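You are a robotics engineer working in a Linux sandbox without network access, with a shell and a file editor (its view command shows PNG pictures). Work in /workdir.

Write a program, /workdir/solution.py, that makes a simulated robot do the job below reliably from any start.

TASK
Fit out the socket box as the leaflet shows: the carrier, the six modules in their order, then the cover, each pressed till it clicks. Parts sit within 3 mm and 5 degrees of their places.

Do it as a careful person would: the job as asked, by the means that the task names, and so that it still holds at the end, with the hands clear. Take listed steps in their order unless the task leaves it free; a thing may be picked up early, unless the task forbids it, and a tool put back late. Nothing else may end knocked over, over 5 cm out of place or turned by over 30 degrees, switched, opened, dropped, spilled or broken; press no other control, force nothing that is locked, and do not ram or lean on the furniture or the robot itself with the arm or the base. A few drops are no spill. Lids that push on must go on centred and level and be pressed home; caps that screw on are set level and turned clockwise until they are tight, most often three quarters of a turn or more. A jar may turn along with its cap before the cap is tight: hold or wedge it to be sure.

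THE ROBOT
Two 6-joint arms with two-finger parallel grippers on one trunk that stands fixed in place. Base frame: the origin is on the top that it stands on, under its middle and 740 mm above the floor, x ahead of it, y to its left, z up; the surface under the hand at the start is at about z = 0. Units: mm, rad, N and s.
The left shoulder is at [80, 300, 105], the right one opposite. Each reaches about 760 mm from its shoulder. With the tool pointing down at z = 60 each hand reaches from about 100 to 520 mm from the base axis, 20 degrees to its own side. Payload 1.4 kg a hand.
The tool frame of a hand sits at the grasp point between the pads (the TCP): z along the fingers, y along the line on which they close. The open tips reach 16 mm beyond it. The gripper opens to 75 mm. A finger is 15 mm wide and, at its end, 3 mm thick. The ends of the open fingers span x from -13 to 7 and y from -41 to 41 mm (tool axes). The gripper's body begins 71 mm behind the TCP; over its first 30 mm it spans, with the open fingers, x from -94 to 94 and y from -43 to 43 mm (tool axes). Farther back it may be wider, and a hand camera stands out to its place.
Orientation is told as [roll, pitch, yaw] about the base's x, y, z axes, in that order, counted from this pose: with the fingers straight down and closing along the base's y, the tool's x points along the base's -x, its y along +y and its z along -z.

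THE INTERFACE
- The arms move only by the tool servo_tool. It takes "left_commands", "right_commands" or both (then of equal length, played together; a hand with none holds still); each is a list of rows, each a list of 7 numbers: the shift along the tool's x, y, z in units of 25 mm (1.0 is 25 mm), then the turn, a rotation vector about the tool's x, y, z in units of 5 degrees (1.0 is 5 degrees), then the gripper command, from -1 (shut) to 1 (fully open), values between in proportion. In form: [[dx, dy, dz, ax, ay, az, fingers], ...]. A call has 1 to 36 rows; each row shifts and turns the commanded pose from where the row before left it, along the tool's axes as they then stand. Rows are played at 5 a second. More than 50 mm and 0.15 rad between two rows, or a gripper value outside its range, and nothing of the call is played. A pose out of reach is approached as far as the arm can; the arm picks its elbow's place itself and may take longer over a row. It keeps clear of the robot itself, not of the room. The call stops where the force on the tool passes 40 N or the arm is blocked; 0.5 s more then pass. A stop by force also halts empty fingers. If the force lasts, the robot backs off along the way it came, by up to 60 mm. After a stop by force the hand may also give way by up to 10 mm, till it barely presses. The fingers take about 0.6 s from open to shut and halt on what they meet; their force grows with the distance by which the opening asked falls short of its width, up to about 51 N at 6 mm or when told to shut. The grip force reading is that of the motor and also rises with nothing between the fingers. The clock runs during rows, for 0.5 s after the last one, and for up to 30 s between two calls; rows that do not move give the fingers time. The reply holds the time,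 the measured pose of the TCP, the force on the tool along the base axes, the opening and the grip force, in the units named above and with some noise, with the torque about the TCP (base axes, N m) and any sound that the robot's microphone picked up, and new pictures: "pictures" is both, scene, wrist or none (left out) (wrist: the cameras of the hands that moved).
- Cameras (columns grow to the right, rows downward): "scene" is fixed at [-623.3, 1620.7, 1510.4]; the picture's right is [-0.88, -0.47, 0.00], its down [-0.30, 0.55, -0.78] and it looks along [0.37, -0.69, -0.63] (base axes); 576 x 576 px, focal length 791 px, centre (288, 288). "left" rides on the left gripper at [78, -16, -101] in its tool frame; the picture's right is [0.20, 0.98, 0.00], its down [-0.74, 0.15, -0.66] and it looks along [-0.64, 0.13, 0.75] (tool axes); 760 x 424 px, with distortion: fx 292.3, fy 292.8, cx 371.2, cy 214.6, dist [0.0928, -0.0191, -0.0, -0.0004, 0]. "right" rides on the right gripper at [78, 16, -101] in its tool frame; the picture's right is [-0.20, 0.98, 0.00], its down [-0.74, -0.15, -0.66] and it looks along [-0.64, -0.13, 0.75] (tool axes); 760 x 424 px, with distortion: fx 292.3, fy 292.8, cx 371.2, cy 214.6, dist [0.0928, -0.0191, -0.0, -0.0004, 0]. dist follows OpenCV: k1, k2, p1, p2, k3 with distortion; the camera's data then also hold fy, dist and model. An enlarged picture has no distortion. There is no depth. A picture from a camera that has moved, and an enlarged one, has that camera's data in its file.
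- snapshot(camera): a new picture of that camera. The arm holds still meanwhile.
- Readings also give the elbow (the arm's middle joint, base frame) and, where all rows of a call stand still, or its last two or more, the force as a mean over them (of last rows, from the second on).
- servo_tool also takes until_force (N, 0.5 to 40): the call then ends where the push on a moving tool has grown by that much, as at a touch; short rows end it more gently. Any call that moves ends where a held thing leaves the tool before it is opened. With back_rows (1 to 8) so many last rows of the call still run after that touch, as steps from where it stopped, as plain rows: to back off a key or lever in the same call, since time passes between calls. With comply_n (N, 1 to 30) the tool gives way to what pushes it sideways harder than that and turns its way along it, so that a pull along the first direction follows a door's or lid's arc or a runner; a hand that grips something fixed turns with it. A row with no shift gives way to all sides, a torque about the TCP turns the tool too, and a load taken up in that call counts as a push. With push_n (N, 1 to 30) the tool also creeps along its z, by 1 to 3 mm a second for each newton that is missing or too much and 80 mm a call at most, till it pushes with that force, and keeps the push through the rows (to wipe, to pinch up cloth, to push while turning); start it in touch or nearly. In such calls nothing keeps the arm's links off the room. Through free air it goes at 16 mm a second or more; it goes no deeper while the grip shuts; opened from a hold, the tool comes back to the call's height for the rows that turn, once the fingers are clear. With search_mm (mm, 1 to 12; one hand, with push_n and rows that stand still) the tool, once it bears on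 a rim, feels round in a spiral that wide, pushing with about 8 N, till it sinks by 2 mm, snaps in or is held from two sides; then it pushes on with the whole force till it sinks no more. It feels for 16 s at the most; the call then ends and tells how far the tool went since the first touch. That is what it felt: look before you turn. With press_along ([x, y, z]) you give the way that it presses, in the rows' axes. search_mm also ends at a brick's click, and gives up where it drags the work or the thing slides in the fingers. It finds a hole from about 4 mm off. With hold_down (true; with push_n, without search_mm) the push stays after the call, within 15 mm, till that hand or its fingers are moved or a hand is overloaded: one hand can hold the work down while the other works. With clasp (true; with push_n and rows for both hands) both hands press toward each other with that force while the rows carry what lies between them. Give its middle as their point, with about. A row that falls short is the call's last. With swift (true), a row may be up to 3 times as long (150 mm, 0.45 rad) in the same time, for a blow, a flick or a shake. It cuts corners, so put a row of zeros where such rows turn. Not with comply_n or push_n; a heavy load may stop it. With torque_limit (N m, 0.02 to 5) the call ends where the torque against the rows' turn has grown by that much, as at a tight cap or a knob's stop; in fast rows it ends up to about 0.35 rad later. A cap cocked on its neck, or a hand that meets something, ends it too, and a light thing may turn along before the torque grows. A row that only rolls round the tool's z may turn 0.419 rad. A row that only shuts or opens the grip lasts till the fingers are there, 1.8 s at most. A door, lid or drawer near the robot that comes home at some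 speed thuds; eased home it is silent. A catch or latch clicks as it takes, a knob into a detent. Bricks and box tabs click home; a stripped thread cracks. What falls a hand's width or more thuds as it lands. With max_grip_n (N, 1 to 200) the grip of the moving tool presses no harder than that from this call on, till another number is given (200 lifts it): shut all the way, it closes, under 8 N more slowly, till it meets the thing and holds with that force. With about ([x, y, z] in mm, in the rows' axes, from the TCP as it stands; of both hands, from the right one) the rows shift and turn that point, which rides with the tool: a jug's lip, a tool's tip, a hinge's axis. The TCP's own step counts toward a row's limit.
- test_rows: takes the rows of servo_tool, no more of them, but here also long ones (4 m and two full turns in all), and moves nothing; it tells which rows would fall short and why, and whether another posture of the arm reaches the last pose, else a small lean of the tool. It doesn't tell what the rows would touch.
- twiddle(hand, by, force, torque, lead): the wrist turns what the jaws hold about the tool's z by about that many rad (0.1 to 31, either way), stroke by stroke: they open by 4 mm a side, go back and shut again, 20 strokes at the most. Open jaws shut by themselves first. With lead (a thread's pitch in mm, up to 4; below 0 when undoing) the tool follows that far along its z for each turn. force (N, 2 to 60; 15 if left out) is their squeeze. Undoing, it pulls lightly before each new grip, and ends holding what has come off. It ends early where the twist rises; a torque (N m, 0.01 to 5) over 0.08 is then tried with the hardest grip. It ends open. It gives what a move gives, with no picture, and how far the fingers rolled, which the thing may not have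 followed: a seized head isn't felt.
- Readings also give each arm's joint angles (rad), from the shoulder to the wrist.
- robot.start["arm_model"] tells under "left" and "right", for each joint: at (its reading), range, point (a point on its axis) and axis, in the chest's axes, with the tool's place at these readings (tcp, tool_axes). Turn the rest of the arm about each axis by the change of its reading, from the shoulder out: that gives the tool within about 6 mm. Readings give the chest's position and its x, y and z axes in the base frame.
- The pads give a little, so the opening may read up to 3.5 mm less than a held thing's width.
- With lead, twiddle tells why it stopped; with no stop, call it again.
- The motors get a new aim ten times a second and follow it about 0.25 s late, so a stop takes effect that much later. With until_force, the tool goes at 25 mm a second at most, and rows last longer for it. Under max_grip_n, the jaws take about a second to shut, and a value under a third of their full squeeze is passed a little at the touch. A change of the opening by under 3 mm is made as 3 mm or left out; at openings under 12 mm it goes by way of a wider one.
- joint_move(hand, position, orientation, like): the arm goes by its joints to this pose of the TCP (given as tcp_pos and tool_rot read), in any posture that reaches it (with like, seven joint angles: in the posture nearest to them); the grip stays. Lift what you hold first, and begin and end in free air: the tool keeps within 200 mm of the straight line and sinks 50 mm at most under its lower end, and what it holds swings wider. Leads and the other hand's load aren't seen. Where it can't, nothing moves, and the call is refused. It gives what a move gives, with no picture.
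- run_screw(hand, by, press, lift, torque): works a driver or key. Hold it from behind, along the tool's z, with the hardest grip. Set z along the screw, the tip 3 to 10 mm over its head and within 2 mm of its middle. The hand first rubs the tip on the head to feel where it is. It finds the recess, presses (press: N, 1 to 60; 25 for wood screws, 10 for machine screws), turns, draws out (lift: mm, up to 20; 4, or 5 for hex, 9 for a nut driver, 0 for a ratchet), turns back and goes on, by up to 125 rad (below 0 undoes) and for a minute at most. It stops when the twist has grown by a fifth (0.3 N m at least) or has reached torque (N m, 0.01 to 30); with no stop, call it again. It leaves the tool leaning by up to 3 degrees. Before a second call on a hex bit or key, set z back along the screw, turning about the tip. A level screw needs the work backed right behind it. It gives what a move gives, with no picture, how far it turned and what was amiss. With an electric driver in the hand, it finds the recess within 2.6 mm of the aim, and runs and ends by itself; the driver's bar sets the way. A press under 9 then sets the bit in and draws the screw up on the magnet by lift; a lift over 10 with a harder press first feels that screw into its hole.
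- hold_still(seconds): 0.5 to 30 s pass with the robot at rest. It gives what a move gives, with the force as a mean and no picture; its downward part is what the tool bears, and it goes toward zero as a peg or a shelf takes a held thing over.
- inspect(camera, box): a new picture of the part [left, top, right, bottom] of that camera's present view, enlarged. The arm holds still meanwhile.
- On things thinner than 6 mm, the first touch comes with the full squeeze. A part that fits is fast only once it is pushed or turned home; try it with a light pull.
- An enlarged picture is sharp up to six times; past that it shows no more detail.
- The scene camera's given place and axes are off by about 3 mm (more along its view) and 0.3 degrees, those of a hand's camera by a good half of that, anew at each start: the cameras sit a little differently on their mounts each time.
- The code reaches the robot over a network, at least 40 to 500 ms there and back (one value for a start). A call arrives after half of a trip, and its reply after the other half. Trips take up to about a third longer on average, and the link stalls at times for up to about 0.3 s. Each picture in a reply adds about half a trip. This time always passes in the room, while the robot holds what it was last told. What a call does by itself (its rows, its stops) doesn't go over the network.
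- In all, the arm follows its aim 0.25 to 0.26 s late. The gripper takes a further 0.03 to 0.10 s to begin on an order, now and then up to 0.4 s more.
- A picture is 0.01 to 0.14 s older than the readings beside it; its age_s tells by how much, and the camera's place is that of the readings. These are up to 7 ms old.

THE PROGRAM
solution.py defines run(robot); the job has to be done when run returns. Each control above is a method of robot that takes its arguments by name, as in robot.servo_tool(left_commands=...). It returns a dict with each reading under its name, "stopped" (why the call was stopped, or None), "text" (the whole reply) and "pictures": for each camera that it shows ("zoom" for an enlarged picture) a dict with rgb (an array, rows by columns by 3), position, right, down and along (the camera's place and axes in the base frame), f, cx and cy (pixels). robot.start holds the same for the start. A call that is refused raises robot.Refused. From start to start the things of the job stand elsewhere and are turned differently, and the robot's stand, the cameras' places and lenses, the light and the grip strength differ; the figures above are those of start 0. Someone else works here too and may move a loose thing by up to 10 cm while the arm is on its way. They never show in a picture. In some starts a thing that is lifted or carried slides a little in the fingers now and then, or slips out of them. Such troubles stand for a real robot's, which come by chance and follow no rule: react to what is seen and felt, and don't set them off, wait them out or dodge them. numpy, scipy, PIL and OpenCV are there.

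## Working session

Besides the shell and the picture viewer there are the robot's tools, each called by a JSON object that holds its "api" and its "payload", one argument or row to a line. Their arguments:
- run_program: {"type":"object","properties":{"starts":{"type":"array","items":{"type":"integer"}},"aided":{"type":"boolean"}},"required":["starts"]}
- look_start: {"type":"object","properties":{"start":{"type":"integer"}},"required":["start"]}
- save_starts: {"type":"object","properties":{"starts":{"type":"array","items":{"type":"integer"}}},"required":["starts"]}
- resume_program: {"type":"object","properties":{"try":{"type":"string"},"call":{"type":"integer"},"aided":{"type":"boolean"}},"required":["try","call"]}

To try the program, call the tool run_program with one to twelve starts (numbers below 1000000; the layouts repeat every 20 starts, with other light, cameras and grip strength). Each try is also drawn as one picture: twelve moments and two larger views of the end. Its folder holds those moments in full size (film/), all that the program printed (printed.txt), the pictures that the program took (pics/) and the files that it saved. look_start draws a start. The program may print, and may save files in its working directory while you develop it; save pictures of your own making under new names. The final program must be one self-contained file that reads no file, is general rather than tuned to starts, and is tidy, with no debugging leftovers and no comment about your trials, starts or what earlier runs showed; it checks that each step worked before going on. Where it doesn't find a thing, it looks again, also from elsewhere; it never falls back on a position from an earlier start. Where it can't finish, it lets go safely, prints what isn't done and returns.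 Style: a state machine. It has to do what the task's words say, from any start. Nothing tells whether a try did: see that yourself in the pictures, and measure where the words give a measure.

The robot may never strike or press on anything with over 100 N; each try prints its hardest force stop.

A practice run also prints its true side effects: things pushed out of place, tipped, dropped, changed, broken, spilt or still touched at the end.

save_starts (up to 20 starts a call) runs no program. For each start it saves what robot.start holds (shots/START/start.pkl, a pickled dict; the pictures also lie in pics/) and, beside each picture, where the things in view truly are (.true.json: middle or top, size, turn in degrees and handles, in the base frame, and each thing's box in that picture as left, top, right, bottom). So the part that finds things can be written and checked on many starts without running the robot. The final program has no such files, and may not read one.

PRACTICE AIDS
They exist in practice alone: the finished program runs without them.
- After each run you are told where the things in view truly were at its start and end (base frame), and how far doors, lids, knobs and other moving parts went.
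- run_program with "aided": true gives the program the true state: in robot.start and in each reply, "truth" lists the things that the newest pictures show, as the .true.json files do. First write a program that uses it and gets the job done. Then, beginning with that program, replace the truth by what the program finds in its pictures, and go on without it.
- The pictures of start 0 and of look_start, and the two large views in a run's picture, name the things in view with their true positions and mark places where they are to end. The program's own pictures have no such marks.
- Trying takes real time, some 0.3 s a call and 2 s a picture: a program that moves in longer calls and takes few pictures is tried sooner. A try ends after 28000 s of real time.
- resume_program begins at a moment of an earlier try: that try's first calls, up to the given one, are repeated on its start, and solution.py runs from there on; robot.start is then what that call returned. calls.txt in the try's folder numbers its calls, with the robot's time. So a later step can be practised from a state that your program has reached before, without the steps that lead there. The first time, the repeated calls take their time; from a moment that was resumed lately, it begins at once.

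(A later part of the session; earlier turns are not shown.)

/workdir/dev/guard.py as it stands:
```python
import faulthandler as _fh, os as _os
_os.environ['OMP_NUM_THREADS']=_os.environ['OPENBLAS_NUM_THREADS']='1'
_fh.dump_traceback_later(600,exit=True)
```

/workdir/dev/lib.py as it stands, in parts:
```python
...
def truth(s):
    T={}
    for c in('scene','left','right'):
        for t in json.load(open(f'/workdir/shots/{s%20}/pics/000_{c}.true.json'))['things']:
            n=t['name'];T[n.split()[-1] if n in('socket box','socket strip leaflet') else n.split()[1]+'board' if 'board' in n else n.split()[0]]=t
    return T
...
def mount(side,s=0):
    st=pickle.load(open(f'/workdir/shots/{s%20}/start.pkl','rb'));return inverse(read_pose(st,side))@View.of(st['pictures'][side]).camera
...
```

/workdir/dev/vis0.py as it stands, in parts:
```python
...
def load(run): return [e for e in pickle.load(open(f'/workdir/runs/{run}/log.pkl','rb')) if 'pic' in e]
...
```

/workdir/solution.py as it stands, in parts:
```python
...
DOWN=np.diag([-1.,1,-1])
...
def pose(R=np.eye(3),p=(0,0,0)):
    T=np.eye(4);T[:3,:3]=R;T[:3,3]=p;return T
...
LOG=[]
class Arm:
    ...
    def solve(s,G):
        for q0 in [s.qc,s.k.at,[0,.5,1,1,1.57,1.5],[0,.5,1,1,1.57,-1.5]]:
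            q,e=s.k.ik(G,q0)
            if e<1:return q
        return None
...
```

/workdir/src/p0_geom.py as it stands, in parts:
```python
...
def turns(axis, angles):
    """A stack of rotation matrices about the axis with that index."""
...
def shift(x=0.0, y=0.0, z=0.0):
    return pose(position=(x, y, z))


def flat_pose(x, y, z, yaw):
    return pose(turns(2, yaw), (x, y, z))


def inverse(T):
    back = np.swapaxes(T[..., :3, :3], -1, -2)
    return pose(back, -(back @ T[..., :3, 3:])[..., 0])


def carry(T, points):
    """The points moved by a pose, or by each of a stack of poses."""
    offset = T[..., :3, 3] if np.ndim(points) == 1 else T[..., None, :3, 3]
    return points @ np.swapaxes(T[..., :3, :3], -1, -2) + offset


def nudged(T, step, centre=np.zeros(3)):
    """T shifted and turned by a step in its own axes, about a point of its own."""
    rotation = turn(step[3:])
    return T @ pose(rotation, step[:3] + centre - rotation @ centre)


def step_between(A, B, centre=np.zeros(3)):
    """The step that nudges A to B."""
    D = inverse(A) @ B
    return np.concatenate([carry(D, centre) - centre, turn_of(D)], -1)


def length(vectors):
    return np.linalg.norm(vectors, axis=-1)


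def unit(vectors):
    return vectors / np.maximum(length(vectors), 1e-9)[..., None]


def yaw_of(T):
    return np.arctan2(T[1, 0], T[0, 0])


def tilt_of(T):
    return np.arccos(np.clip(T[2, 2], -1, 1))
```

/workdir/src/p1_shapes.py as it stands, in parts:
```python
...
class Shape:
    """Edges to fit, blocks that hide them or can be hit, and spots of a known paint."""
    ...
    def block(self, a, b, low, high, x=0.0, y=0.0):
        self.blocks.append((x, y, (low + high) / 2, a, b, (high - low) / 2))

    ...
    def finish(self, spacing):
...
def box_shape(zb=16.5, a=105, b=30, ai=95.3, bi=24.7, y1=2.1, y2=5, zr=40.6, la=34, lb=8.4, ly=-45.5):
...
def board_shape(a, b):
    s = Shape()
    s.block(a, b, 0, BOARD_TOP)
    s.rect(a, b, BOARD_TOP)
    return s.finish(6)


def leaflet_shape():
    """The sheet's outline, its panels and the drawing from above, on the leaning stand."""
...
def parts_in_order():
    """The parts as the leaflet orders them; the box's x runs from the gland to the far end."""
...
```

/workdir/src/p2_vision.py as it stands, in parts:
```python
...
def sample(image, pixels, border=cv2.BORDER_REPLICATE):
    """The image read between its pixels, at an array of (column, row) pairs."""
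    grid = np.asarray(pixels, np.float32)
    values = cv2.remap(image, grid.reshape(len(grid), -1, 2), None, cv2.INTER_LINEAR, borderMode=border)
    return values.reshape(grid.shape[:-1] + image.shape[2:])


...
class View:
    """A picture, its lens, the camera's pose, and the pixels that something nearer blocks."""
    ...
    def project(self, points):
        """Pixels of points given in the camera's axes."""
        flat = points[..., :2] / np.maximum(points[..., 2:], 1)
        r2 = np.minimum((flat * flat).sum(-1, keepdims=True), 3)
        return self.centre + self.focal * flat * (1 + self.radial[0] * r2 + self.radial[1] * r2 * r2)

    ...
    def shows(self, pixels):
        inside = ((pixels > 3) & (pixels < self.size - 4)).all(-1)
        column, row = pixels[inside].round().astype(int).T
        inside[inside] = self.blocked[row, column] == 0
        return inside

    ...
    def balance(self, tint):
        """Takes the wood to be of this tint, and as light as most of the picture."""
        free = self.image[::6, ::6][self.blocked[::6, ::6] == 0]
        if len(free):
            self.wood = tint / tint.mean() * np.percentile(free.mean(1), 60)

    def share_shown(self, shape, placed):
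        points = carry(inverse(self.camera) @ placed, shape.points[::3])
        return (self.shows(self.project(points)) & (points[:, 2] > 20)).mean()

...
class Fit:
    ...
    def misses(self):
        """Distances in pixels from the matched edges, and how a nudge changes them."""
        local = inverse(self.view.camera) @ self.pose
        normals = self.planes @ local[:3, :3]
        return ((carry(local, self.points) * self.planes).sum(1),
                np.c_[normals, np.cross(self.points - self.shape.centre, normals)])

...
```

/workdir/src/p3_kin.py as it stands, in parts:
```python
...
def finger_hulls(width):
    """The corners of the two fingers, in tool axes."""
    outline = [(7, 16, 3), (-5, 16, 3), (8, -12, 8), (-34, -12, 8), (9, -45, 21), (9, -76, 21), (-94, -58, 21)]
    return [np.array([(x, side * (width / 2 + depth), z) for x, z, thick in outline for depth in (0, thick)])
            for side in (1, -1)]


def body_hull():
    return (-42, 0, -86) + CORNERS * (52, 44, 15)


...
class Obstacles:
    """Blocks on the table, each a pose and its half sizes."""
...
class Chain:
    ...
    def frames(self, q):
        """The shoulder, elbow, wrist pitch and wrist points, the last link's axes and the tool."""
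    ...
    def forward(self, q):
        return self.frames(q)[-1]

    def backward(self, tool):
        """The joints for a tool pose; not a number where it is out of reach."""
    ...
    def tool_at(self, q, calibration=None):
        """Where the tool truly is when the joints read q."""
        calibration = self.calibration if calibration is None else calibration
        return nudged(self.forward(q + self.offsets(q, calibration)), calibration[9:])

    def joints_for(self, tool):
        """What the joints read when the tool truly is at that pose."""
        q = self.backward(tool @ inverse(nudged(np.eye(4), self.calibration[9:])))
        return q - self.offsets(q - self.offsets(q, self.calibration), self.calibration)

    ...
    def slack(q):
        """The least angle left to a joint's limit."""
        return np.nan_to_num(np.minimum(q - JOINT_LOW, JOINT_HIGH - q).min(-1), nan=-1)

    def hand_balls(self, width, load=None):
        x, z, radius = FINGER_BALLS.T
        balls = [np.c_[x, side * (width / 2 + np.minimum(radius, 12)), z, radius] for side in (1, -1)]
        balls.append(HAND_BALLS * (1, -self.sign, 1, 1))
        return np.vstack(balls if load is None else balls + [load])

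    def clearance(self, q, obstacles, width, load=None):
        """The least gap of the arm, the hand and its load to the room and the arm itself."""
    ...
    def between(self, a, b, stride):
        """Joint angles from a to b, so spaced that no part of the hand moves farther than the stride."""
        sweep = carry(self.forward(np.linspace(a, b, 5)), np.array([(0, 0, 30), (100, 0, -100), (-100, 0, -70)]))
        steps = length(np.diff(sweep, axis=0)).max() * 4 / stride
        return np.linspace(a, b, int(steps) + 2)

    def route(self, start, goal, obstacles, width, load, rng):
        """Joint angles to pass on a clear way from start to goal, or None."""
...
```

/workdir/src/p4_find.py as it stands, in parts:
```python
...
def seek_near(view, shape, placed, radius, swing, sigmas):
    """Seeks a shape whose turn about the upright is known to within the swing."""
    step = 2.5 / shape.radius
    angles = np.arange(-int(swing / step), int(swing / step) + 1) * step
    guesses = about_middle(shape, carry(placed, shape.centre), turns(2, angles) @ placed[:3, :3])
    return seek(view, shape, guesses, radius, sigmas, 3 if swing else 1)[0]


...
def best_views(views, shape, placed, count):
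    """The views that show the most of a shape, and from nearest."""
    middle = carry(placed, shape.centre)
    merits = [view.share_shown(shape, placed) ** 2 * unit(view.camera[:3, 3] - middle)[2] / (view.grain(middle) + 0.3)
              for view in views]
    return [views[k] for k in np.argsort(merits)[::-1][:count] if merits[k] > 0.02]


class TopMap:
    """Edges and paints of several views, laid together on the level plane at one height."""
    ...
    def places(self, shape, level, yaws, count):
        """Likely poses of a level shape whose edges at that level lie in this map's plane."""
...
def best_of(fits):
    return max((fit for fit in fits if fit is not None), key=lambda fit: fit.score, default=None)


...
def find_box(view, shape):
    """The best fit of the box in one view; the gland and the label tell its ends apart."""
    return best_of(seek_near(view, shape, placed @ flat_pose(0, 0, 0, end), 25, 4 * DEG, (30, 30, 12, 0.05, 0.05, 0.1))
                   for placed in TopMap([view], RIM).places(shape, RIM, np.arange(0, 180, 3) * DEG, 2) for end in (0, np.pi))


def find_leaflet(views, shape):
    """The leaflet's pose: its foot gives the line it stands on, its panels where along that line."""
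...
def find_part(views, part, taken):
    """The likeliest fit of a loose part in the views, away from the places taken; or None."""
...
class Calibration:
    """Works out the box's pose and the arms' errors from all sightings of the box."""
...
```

```bash
cd /workdir/src; cat > p5_arm.py <<'E'
# ---------------------------------------------------------------- driving an arm

class Interrupted(Exception):
    """A step did not go as planned; the message says how."""


class Arm(Chain):
    """Moves one arm by its joints, making up for their friction, and takes its pictures."""

    FRICTION = np.array([0.005, 0.015, 0.014, 0.011, 0.010, 0.007])

    def __init__(self, robot, side):
        super().__init__(side)
        self.robot = robot
        self.read(robot.start)
        self.lens = View.of(robot.start['pictures'][side])
        self.mount = inverse(self.forward(self.q)) @ self.lens.camera
        self.tint = self.lens.wood
        self.opening = FULL_OPEN
        self.aim = None
        self.lag = np.array([self.FRICTION, -self.FRICTION]) + (0, 0, -0.004, 0, 0, 0)

    def read(self, reply):
        rotation = Rotation.from_euler('xyz', reply[self.side + '_tool_rot']).as_matrix() @ DOWN
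        self.q = self.backward(pose(rotation, reply[self.side + '_tcp_pos']))
        self.width = reply[self.side + '_gripper_width']
        self.reply = reply

    @property
    def tool(self):
        return self.tool_at(self.q)

    def take_hold(self, rise=0.0):
        """Tells the arm afresh where to be, so that the commanded pose is known."""
        self.aim = self.q + self.lag.mean(0)
        raised = self.backward(shift(z=rise) @ self.forward(self.aim))
        self.aim = np.clip(raised if self.slack(raised) > 0 else self.aim, JOINT_LOW + 0.02, JOINT_HIGH - 0.02)
        goal = self.forward(self.aim)
        self.read(self.robot.joint_move(hand=self.side, position=goal[:3, 3].tolist(),
                                        orientation=Rotation.from_matrix(goal[:3, :3] @ DOWN).as_euler('xyz').tolist()))

    def play(self, aims, **options):
        """Commands these joint angles, one a row; gives all that the replies said."""
        if self.aim is None:
            self.take_hold()
        aims, said = np.clip(aims, JOINT_LOW + 0.005, JOINT_HIGH - 0.005), ''
        for first in range(0, len(aims), 36):
            poses = self.forward(np.vstack([self.aim, aims[first:first + 36]]))
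            rows = step_between(poses[:-1], poses[1:]) / np.repeat([25, 5 * DEG], 3)
            rows = np.c_[rows, np.full(len(rows), 2 * self.opening / FULL_OPEN - 1)]
            self.read(self.robot.servo_tool(**{self.side + '_commands': rows.tolist()}, **options))
            self.aim, said = aims[first:first + 36][-1], said + self.reply['text']
            if self.reply['stopped']:
                self.aim = None
                raise Interrupted(self.reply['stopped'])
        return said

    def lead(self, way):
        """How far the command must lie ahead of the joints to move them that way."""
        share = np.clip(way / (0.1 * self.FRICTION), -1, 1)
        return self.lag.mean(0) + share * (self.lag[0] - self.lag[1]) / 2

    def spaced(self, corners, stride):
        """Rows along the joint angles given, easing in and out."""
        path = np.vstack([self.between(a, b, 6)[1:] for a, b in zip(corners, corners[1:])])
        path = np.vstack([corners[0], path])
        steps = step_between(self.forward(path[:-1]), self.forward(path[1:]))
        effort = np.maximum.reduce([length(steps[:, :3]), length(steps[:, 3:]) * 330, np.abs(np.diff(path, axis=0)).max(1) * 250])
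        run = np.r_[0, np.cumsum(effort + 1e-9)]
        count = int(run[-1] / stride) + 4
        speeds = np.minimum(np.minimum(np.arange(1, count + 1), np.arange(count, 0, -1)) / 3, 1)
        marks = np.cumsum(speeds) / speeds.sum() * run[-1]
        return np.array([np.interp(marks, run, joint) for joint in path.T]).T

    def follow(self, corners, stride=36.0, **options):
        """Goes through these joint angles and learns from where the joints come to rest."""
        path = self.spaced([self.q, *corners], stride)
        ways = np.diff(np.vstack([self.q, path]), axis=0)
        aims = path + self.lead(ways * len(path))
        said = self.play(np.vstack([aims, aims[-1]]), **options)
        return said

    def learn(self, way):
        for joint in np.nonzero(np.abs(way) > self.FRICTION)[0]:
            side = int(way[joint] < 0)
            self.lag[side, joint] += 0.3 * (self.aim[joint] - self.q[joint] - self.lag[side, joint])

    def line(self, goal, stride=12.0, **options):
        """Moves the tool straight to a pose."""
        start = self.tool
        way = step_between(start, goal)
        count = int(length(way[:3]) / 10 + length(way[3:]) / 0.1) + 1
        corners = self.joints_for(np.array([nudged(start, way * k / count) for k in range(1, count + 1)]))
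        if self.slack(corners).min() < -0.01:
            raise Interrupted('a straight move is out of reach')
        return self.follow(corners, stride, **options)

    def set_fingers(self, opening):
        self.opening = float(np.clip(opening, 0, FULL_OPEN))
        if self.aim is None:
            self.take_hold()
        return self.play([self.aim] * 4)

    def view_of(self, picture, mask=True):
        view = View.of(picture)
        view.arm, view.joints, view.camera = self, self.q, self.tool @ self.mount
        if mask:
            view.block([carry(self.tool, hull) for hull in finger_hulls(self.width)], 2.5)
        view.block([carry(self.tool, body_hull())], 2)
        view.balance(self.tint)
        return view

    def look(self):
        """A picture of all that the hand's camera sees."""
        self.read(self.robot.snapshot(camera=self.side))
        return self.view_of(self.reply['pictures'][self.side])

    def zoom_box(self, points):
        """The part of the camera's view that takes in these points as far as it can."""
        local = carry(inverse(self.tool @ self.mount), points)
        return frame_round(self.lens.project(local), self.lens.size)

    def look_at(self, points, mask=True):
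        """An enlarged picture of these points."""
        self.read(self.robot.inspect(camera=self.side, box=self.zoom_box(points)))
        return self.view_of(self.reply['pictures']['zoom'], mask)


def frame_round(pixels, size):
    """A box of the picture's own proportions, inside it, round the pixels that it shows."""
    low, high = np.clip(pixels.min(0), 0, size), np.clip(pixels.max(0), 0, size)
    half = size / 2 * np.clip(((high - low) / size).max(), 1 / 6, 1)
    middle = np.clip((low + high) / 2, half, size - half)
    return [int(v) for v in np.r_[middle - half, middle + half].round()]


E
cat > p6_room.py <<'E'
# ---------------------------------------------------------------- what stands on the table

class Room:
    """Where the things are, as far as seen."""

    MAST = (shift(5, 0, 300), np.array([62.0, 62, 300]))
    BASE_PLATES = [(shift(60, side * 300, 5), np.array([40.0, 104, 10])) for side in (1, -1)]

    def __init__(self, arms):
        self.arms, self.parts = arms, parts_in_order()
        self.calibration = Calibration(arms)
        self.box_shape, self.leaflet_shape = box_shape(), leaflet_shape()
        self.leaflet, self.boards = None, []

    @property
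    def box(self):
        return self.calibration.box

    def assembly(self):
        """The shape of the box with what has been fitted to it."""
        shape = Shape()
        shape.add(self.box_shape, np.zeros(3))
        for part in self.parts:
            if part.fitted:
                shape.add(part.shape, part.seat[:3, 3])
        return shape.finish(3)

    def fixed_blocks(self):
        blocks = [self.MAST, *self.BASE_PLATES]
        if self.leaflet is None:
            return blocks + [(shift(300, 0, 0), np.array([400.0, 900, 85])), (shift(620, 0, 150), np.array([130.0, 500, 150]))]
        top = max([RIM] + [part.seat[2, 3] + 2 * part.shape.half[2] for part in self.parts if part.fitted and part.frame])
        blocks += [(self.box @ shift(z=8.25), np.array([140, 60, 8.25])), (self.box @ shift(z=RIM / 2), np.array([105, 30, RIM / 2])),
                   (self.box @ shift(z=top / 2), np.array([98.5, 26, top / 2])), (self.box @ shift(-117, 0, 34), np.array([13.0, 12, 12])),
                   (self.leaflet @ SHEET @ shift(0, 150, -20), np.array([220.0, 163, 27])),
                   (self.leaflet @ shift(0, 40, 80), np.array([212.0, 65, 80]))]
        return blocks + [(placed @ shift(*shape.centre), shape.half) for placed, shape in self.boards]

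    def obstacles(self, arm, without=()):
        """What that arm can run into, leaving out the parts named."""
        blocks = self.fixed_blocks()
        for part in self.parts:
            if part not in without and part.pose is not None:
                tall = shift(z=0 if part.frame or part.socket else 2)
                placed = self.box @ part.seat if part.fitted else part.pose
                blocks.append((placed @ shift(*part.shape.centre) @ tall, part.shape.half + tall[:3, 3]))
        other = self.arms[arm is self.arms[0]]
        shoulder, elbow, pitch, wrist, _, tool = other.frames(other.q)
        hand = carry(tool, other.hand_balls(FULL_OPEN)[:, :3])
        for points in (np.array([other.base, shoulder, elbow]), np.array([elbow, pitch, wrist]), hand):
            low, high = points.min(0) - 55, points.max(0) + 55
            blocks.append((shift(*(low + high) / 2), (high - low) / 2))
        return Obstacles(blocks)

    def update_views(self, views):
        """Gives the hand cameras' views their poses by the newest calibration."""
        for view in views:
            if view.arm:
                view.camera = view.arm.tool_at(view.joints) @ view.arm.mount

    def block_fixed(self, views):
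        hulls = [carry(placed, CORNERS * half) for placed, half in (self.MAST, *self.BASE_PLATES)]
        hulls += self.assembly().hulls(self.box)[:5] + [carry(self.box, (-117, 0, 34) + CORNERS * 13)]
        hulls += [hull for part in self.parts if part.fitted for hull in part.shape.hulls(self.box @ part.seat)]
        if self.leaflet is not None:
            hulls.append(carry(self.leaflet @ SHEET, (0, 152.5, 0) + CORNERS * (210, 152.5, 1)))
        for view in views:
            view.block(hulls, 3)

    def find_boards(self, views):
        """Finds the two boards on which the parts were laid out."""
        top_map, fits = TopMap(views, BOARD_TOP), []
        for shape in (board_shape(110, 100), board_shape(125, 110)):
            for placed in top_map.places(shape, BOARD_TOP, np.arange(0, 180, 2) * DEG, 6):
                own = [seek_near(view, shape, placed, 12, 0, (20, 20, 3, 0.02, 0.02, 0.05))
                       for view in best_views(views, shape, placed, 3)]
                if own:
                    fits.append((np.mean([fit.edges for fit in own]), best_of(own).pose, shape))
        self.boards = []
        for edges, placed, shape in sorted(fits, key=lambda entry: -entry[0]):
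            if edges > 0.3 and all(shape is not other and length(placed[:2, 3] - at[:2, 3]) > 200 for at, other in self.boards):
                self.boards.append((flat_pose(*placed[:2, 3], 0, yaw_of(placed)), shape))

    def find_parts(self, views, wanted):
        """Looks for these parts in the views, the most distinctive first."""
        for part in self.parts:
            if part not in wanted and not part.fitted and part.pose is not None:
                for view in views:
                    view.block(part.shape.hulls(part.pose), 1)
        for part in wanted:
            part.pose = None
        for part in sorted(wanted, key=lambda part: (not part.frame, part.paint in ('white', 'dark'), part.paint == 'dark')):
            taken = [carry(other.pose, other.shape.centre) for other in self.parts if other.pose is not None and not other.frame]
            fit = find_part(views, part, taken)
            if fit is not None and fit.score > 0.4:
                part.pose = fit.pose
                for view in views:
                    view.block(part.shape.hulls(part.pose), 1)


E
cat > p8_job.py <<'E'
# ---------------------------------------------------------------- the job

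class Job:

    def __init__(self, robot):
        self.robot, self.rng = robot, np.random.default_rng(0)
        self.arms = [Arm(robot, 'left'), Arm(robot, 'right')]
        self.room = Room(self.arms)

    # ------------------------------------------------------------ getting about

    def travel(self, arm, goal, load=None, without=()):
        """Takes the arm to these joint angles by a clear way."""
        corners = arm.route(arm.q, goal, self.room.obstacles(arm, without), max(arm.width, arm.opening), load, self.rng)
        if corners is None:
            raise Interrupted('no clear way')
        arm.follow(corners)
        arm.learn(goal - ([arm.q] + corners)[-2] if len(corners) > 1 else 0 * goal)

    @staticmethod
    def outlook(arm, heading, reach, height, lean):
        """Joint angles for a hand that leans outward; the heading counts toward the other arm."""
        yaw = -arm.sign * heading
        return arm.joints_for(flat_pose(*arm.base, yaw) @ pose(turns(1, -lean) @ DOWN, (reach, 0, height)))

    def park(self, arm):
        goal = self.outlook(arm, -65 * DEG, 190, 190, 12 * DEG)
        if np.abs(goal - arm.q).max() > 0.1:
            self.travel(arm, goal)

    def sweep(self, arm):
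        """Pictures of all that lies within the arm's reach."""
        views = []
        rings = [(190, 200, 10 * DEG, (-55, -15, 25, 60)), (290, 215, 22 * DEG, (50, 17, -17, -50))]
        for reach, height, lean, headings in rings:
            for heading in headings:
                self.travel(arm, self.outlook(arm, heading * DEG, reach, height, lean))
                views.append(arm.look())
        return views

    def viewpoints(self, arm, shape, placed, count, nearest, farthest, lean):
        """Joint angles from which the camera sees much of a shape, as unlike each other as may be."""
        rng, n = self.rng, 3000
        rotations = (turns(0, rng.uniform(-lean, lean, n)) @ turns(1, rng.uniform(-lean, lean, n))
                     @ turns(2, rng.uniform(-np.pi, np.pi, n)) @ DOWN)
        rays = unit(arm.lens.rays(np.c_[rng.uniform(200, 560, n), rng.uniform(70, 130, n)])) @ arm.mount[:3, :3].T
        distance = rng.uniform(nearest, farthest, n)
        middles = rays * distance[:, None] + arm.mount[:3, 3]
        joints = arm.joints_for(pose(rotations, carry(placed, shape.centre) - (rotations @ middles[..., None])[..., 0]))
        usable = arm.slack(joints) > 0.12
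        joints, distance = joints[usable], distance[usable]
        if not len(joints):
            return []
        pixels = arm.lens.project(carry(inverse(arm.tool_at(joints) @ arm.mount) @ placed, shape.points[::8]))
        merit = arm.lens_open.shows(pixels).mean(1) - distance / 900
        merit[arm.clearance(joints, self.room.obstacles(arm), FULL_OPEN) < 25] = -9
        chosen = []
        for _ in range(count):
            novelty = np.min([length(joints - other) for other in chosen], axis=0) if chosen else 0
            best = np.argmax(merit + 0.35 * np.minimum(novelty, 1.2))
            if merit[best] > -9:
                chosen.append(joints[best])
                merit[best] = -9
        return sorted(chosen, key=lambda q: q[5])

    def sight_box(self, view):
        """Adds the box, if the view shows it well, to the calibration."""
        room = self.room
        known = sum(sighting[0] is view.arm for sighting in room.calibration.sightings) > 1
        room.update_views([view])
        if view.share_shown(room.box_shape, room.box) < 0.4:
            return
        radius, swing = (25, 3 * DEG) if known else (70, 7 * DEG)
        fit = seek_near(view, room.box_shape, room.box, radius, swing, (30, 30, 15, 0.06, 0.06, 0.1))
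        if fit.edges > 0.5 and fit.seen > 0.4:
            room.calibration.add(fit)
            room.calibration.solve()

    def scene_views(self):
        """The scene camera's enlarged pictures of the middle of the table and of the leaflet's side of it."""
        wide = View.of(self.robot.start['pictures']['scene'])
        zones = [(270, 50, 30) + CORNERS * (140, 210, 0), (540, 80, 130) + CORNERS * (60, 350, 130)]
        return [View.of(self.robot.inspect(camera='scene', box=frame_round(wide.pixels(zone), wide.size))['pictures']['zoom'])
                for zone in zones]

    # ------------------------------------------------------------ states

    def survey(self):
        """Looks over the table, finds the box, calibrates the arms on it and finds the rest."""
        room, views = self.room, []
        for arm in self.arms:
            arm.take_hold()
            arm.set_fingers(0)
            self.park(arm)
        scene = self.scene_views()
        table = np.array(list(product(range(120, 400, 10), range(-450, 450, 10), [0.0])))
        for arm in self.arms:
            own = self.sweep(arm)
            self.park(arm)
            arm.lens_open = own[0]
            arm.tint = np.median(np.vstack([sample(view.image, view.pixels(table))[
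                view.shows(view.pixels(table)) & (length(table - view.camera[:3, 3]) < 450)] for view in own]), axis=0)
            for view in own:
                view.balance(arm.tint)
            views += own
        best = None
        for view in scene[:1] + best_views(views, room.box_shape, shift(270, 50), 8):
            best = best_of([best, find_box(view, room.box_shape)])
            if best.score > 0.55:
                break
        if best.score < 0.4:
            raise Interrupted('the box is not in sight')
        room.calibration.add(best)
        for arm in self.arms:
            for view in best_views([view for view in views if view.arm is arm], room.box_shape, room.box, 5):
                self.sight_box(view)
        room.update_views(views)
        leaflet = find_leaflet(views + scene[1:], room.leaflet_shape)
        for arm in self.arms:
            for goal in self.viewpoints(arm, room.box_shape, room.box, 8, 200, 420, 35 * DEG):
                self.travel(arm, goal)
                self.sight_box(arm.look_at(carry(room.box, room.box_shape.corners)))
            self.park(arm)
        room.update_views(views)
        room.leaflet = find_leaflet(views + scene[1:], room.leaflet_shape)
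        room.block_fixed(views)
        room.find_boards(views)
        room.find_parts(views, room.parts)


E
cat > /workdir/dev/hooks.py <<'E'
import pickle as _pk,time as _tm
np.set_printoptions(precision=2,suppress=True,linewidth=190)
cv2.setNumThreads(1)
K6=np.array([1,1,1,57.3,57.3,57.3]);LOG=[];_T0=_tm.process_time()
def say(*a):print(f'[{_tm.process_time()-_T0:5.1f}]',*a,flush=True)
def tname(n):return n.split()[-1] if n in('socket box','socket strip leaflet') else n.split()[1]+'board' if 'board' in n else n.split()[0]
def ttruth(r):return {tname(t['name']):t for t in r.get('truth') or []}
def keep(**k):LOG.append(k)
def dump():_pk.dump(LOG,open('log.pkl','wb'))
def report(job,T):
    room=job.room
    for n,P,c in[('box',room.box,np.array([0,0,29.])),('leaflet',room.leaflet,np.array([0,0,133.]))]+[('moduleboard' if s.half[0]<120 else 'coverboard',P,s.centre) for P,s in room.boards]+[(p.name.split()[0],p.pose,p.shape.centre) for p in room.parts]:
        t=T.get(n)
        if P is None:say(n,'NONE');continue
        say(n,carry(P,c)-(t['centre'] if t else 0),f'tilt {tilt_of(P)/DEG:.0f}/{t and t["tilt"]} yaw {(yaw_of(P)/DEG-(t["yaw"] if t else 0)+90)%180-90:.1f}')
    C=room.calibration;say('miss',length(C.misses(np.concatenate([C.place]+[a.calibration for a in job.arms]))).round(1))
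    for a in job.arms:say(a.side,a.calibration[:9]/DEG,a.calibration[9:]*K6,a.lag*1000)
E
cat > /workdir/dev/x1.py <<'E'
def run(robot):
    job=Job(robot)
    try:
        job.survey();report(job,ttruth(robot.start));room=job.room
        C=room.calibration
        keep(tag='cal',s=[(s[0] and s[0].side,*s[1:]) for s in C.sightings],mount={a.side:a.mount for a in job.arms})
        arm=job.arms[0];arm.set_fingers(75)
        best=None
        for x in(0,-35,35):
          for f in(0,np.pi):
            q=arm.joints_for(room.box@pose(turns(2,f)@DOWN,(x,0,115)))
            if best is None or arm.slack(q)>arm.slack(best):best=q
        q0=best;say('q0',q0,arm.slack(q0));job.travel(arm,q0)
        pts=carry(room.box,CORNERS*(105,45,0)+(0,0,50))
        for j in range(6):
          for sg in(1,-1):
            d=np.eye(6)[j]*sg*.05
            arm.follow([q0-d],20);a=arm.aim.copy();arm.follow([q0],12)
            v=arm.look_at(pts);f=seek_near(v,room.box_shape,room.box,10,0,(10,10,10,.03,.03,.03))
            E=step_between(room.box,f.pose,room.box_shape.centre);c=v.camera[:3,:3].T@room.box[:3,:3]
            say(j,sg,'lag',(arm.aim-arm.q)*1000,'err',(arm.q-q0)*1000,f'{f.edges:.2f}',E*K6)
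            keep(tag='bl',j=j,sg=sg,q=arm.q,X=inverse(v.camera)@f.pose,info=f.information)
        rng=np.random.default_rng(1)
        for mode in('step','dither'):
          for k in range(5):
            goal=arm.joints_for(shift(*rng.normal(size=3)*2.5)@arm.tool_at(q0));es=[]
            bias=arm.lag.mean(0)
            for it in range(4):
                e=goal-arm.q
                if mode=='step':
                    if it==0:aim=goal+arm.lead(e);last=np.sign(e)
                    else:
                        aim=np.where(np.abs(e)<.0008,arm.aim,np.where(np.sign(e)==last,arm.aim+e,goal+arm.lead(e)*.85));last=np.where(np.abs(e)<.0008,last,np.sign(e))
                    arm.play([(aim+arm.aim)/2,aim,aim])
                else:
                    if it:bias=bias+e*.8
                    arm.play([goal+bias+arm.FRICTION*a*(-1)**n for n,a in enumerate(np.linspace(1.6,.6,8)) for _ in range(2)]+[goal+bias])
                es.append((arm.tool[:3,3]-arm.tool_at(goal)[:3,3]))
            say(mode,*es,(arm.q-goal)*1000)
        say('time',arm.reply['time'])
    finally:dump()
E
cat > /workdir/build.sh <<'E'
#!/bin/bash
cd /workdir; (cat dev/guard.py src/p*.py; for f in "$@"; do cat dev/$f; done) > solution.py; python3 -m py_compile solution.py
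E
cd /workdir; sed -i 's/600/1500/' dev/guard.py; ./build.sh hooks.py x1.py; python3 - <<'E'
import sys;sys.path.insert(0,'/workdir/dev')
from lib import *
for s in(0,7):
  class R:start=pickle.load(open(f'/workdir/shots/{s}/start.pkl','rb'))
  j=Job(R)
  for a in j.arms:
    ob=j.room.obstacles(a);q=a.q;print(a.clearance(q[None],ob,0))
    for args in[(-65,190,190,12)]+[(h,190,200,10) for h in(-55,-15,25,60)]+[(h,290,215,22) for h in(50,17,-17,-50)]:
        g=j.outlook(a,args[0]*DEG,args[1],args[2],args[3]*DEG);r=a.route(q,g,ob,0,None,j.rng);print(args,g,a.slack(g),a.clearance(g[None],ob,0),r and len(r),r and len(a.spaced([q]+r,36)));q=a.q=g
    a.q=j.outlook(a,-65*DEG,190,190,12*DEG)
    if s==0:break
E
```

```text
[-39.82]
(-65, 190, 190, 12) [ 1.13 -0.3   0.23  1.43 -0.    0.  ] 0.10568540848028052 [57.44] 1 14
(-55, 190, 200, 10) [ 0.96 -0.25  0.16  1.49 -0.    0.  ] 0.041429123021116565 [57.52] 1 5
(-15, 190, 200, 10) [ 0.26 -0.25  0.16  1.49 -0.    0.  ] 0.041429123021116565 [57.52] 1 10
(25, 190, 200, 10) [-0.44 -0.25  0.16  1.49  0.   -0.  ] 0.041429123021116565 [57.52] 1 10
(60, 190, 200, 10) [-1.05 -0.25  0.16  1.49 -0.    0.  ] 0.041429123021116565 [57.52] 1 9
(50, 290, 215, 22) [-0.87 -0.06 -0.04  1.29  0.    0.  ] 0.24228413252148795 [92.98] 1 7
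(17, 290, 215, 22) [-0.3  -0.06 -0.04  1.29 -0.   -0.  ] 0.24228413252148795 [81.75] 1 9
(-17, 290, 215, 22) [ 0.3  -0.06 -0.04  1.29  0.    0.  ] 0.24228413252148795 [81.75] 1 9
(-50, 290, 215, 22) [ 0.87 -0.06 -0.04  1.29  0.   -0.  ] 0.24228413252148795 [92.98] 1 9
[-39.82]
(-65, 190, 190, 12) [ 1.13 -0.3   0.23  1.43 -0.    0.  ] 0.10568540848028052 [57.44] 1 14
(-55, 190, 200, 10) [ 0.96 -0.25  0.16  1.49 -0.    0.  ] 0.041429123021116565 [57.52] 1 5
(-15, 190, 200, 10) [ 0.26 -0.25  0.16  1.49 -0.    0.  ] 0.041429123021116565 [57.52] 1 10
(25, 190, 200, 10) [-0.44 -0.25  0.16  1.49  0.   -0.  ] 0.041429123021116565 [57.52] 1 10
(60, 190, 200, 10) [-1.05 -0.25  0.16  1.49 -0.    0.  ] 0.041429123021116565 [57.52] 1 9
(50, 290, 215, 22) [-0.87 -0.06 -0.04  1.29  0.    0.  ] 0.24228413252148795 [92.98] 1 7
(17, 290, 215, 22) [-0.3  -0.06 -0.04  1.29 -0.   -0.  ] 0.24228413252148795 [81.75] 1 9
(-17, 290, 215, 22) [ 0.3  -0.06 -0.04  1.29  0.    0.  ] 0.24228413252148795 [81.75] 1 9
(-50, 290, 215, 22) [ 0.87 -0.06 -0.04  1.29  0.   -0.  ] 0.24228413252148795 [92.98] 1 9
[23.84]
(-65, 190, 190, 12) [-1.13 -0.3   0.23  1.43  0.   -0.  ] 0.10568540848028052 [57.44] 1 14
(-55, 190, 200, 10) [-0.96 -0.25  0.16  1.49  0.   -0.  ] 0.041429123021116565 [57.52] 1 5
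(-15, 190, 200, 10) [-0.26 -0.25  0.16  1.49  0.   -0.  ] 0.041429123021116565 [57.52] 1 10
(25, 190, 200, 10) [ 0.44 -0.25  0.16  1.49 -0.    0.  ] 0.041429123021116565 [57.52] 1 10
(60, 190, 200, 10) [ 1.05 -0.25  0.16  1.49  0.   -0.  ] 0.041429123021116565 [57.52] 1 9
(50, 290, 215, 22) [ 0.87 -0.06 -0.04  1.29 -0.   -0.  ] 0.24228413252148795 [92.98] 1 7
(17, 290, 215, 22) [ 0.3  -0.06 -0.04  1.29  0.    0.  ] 0.24228413252148795 [81.75] 1 9
(-17, 290, 215, 22) [-0.3  -0.06 -0.04  1.29 -0.   -0.  ] 0.24228413252148795 [81.75] 1 9
(-50, 290, 215, 22) [-0.87 -0.06 -0.04  1.29 -0.    0.  ] 0.24228413252148795 [92.98] 1 9
```

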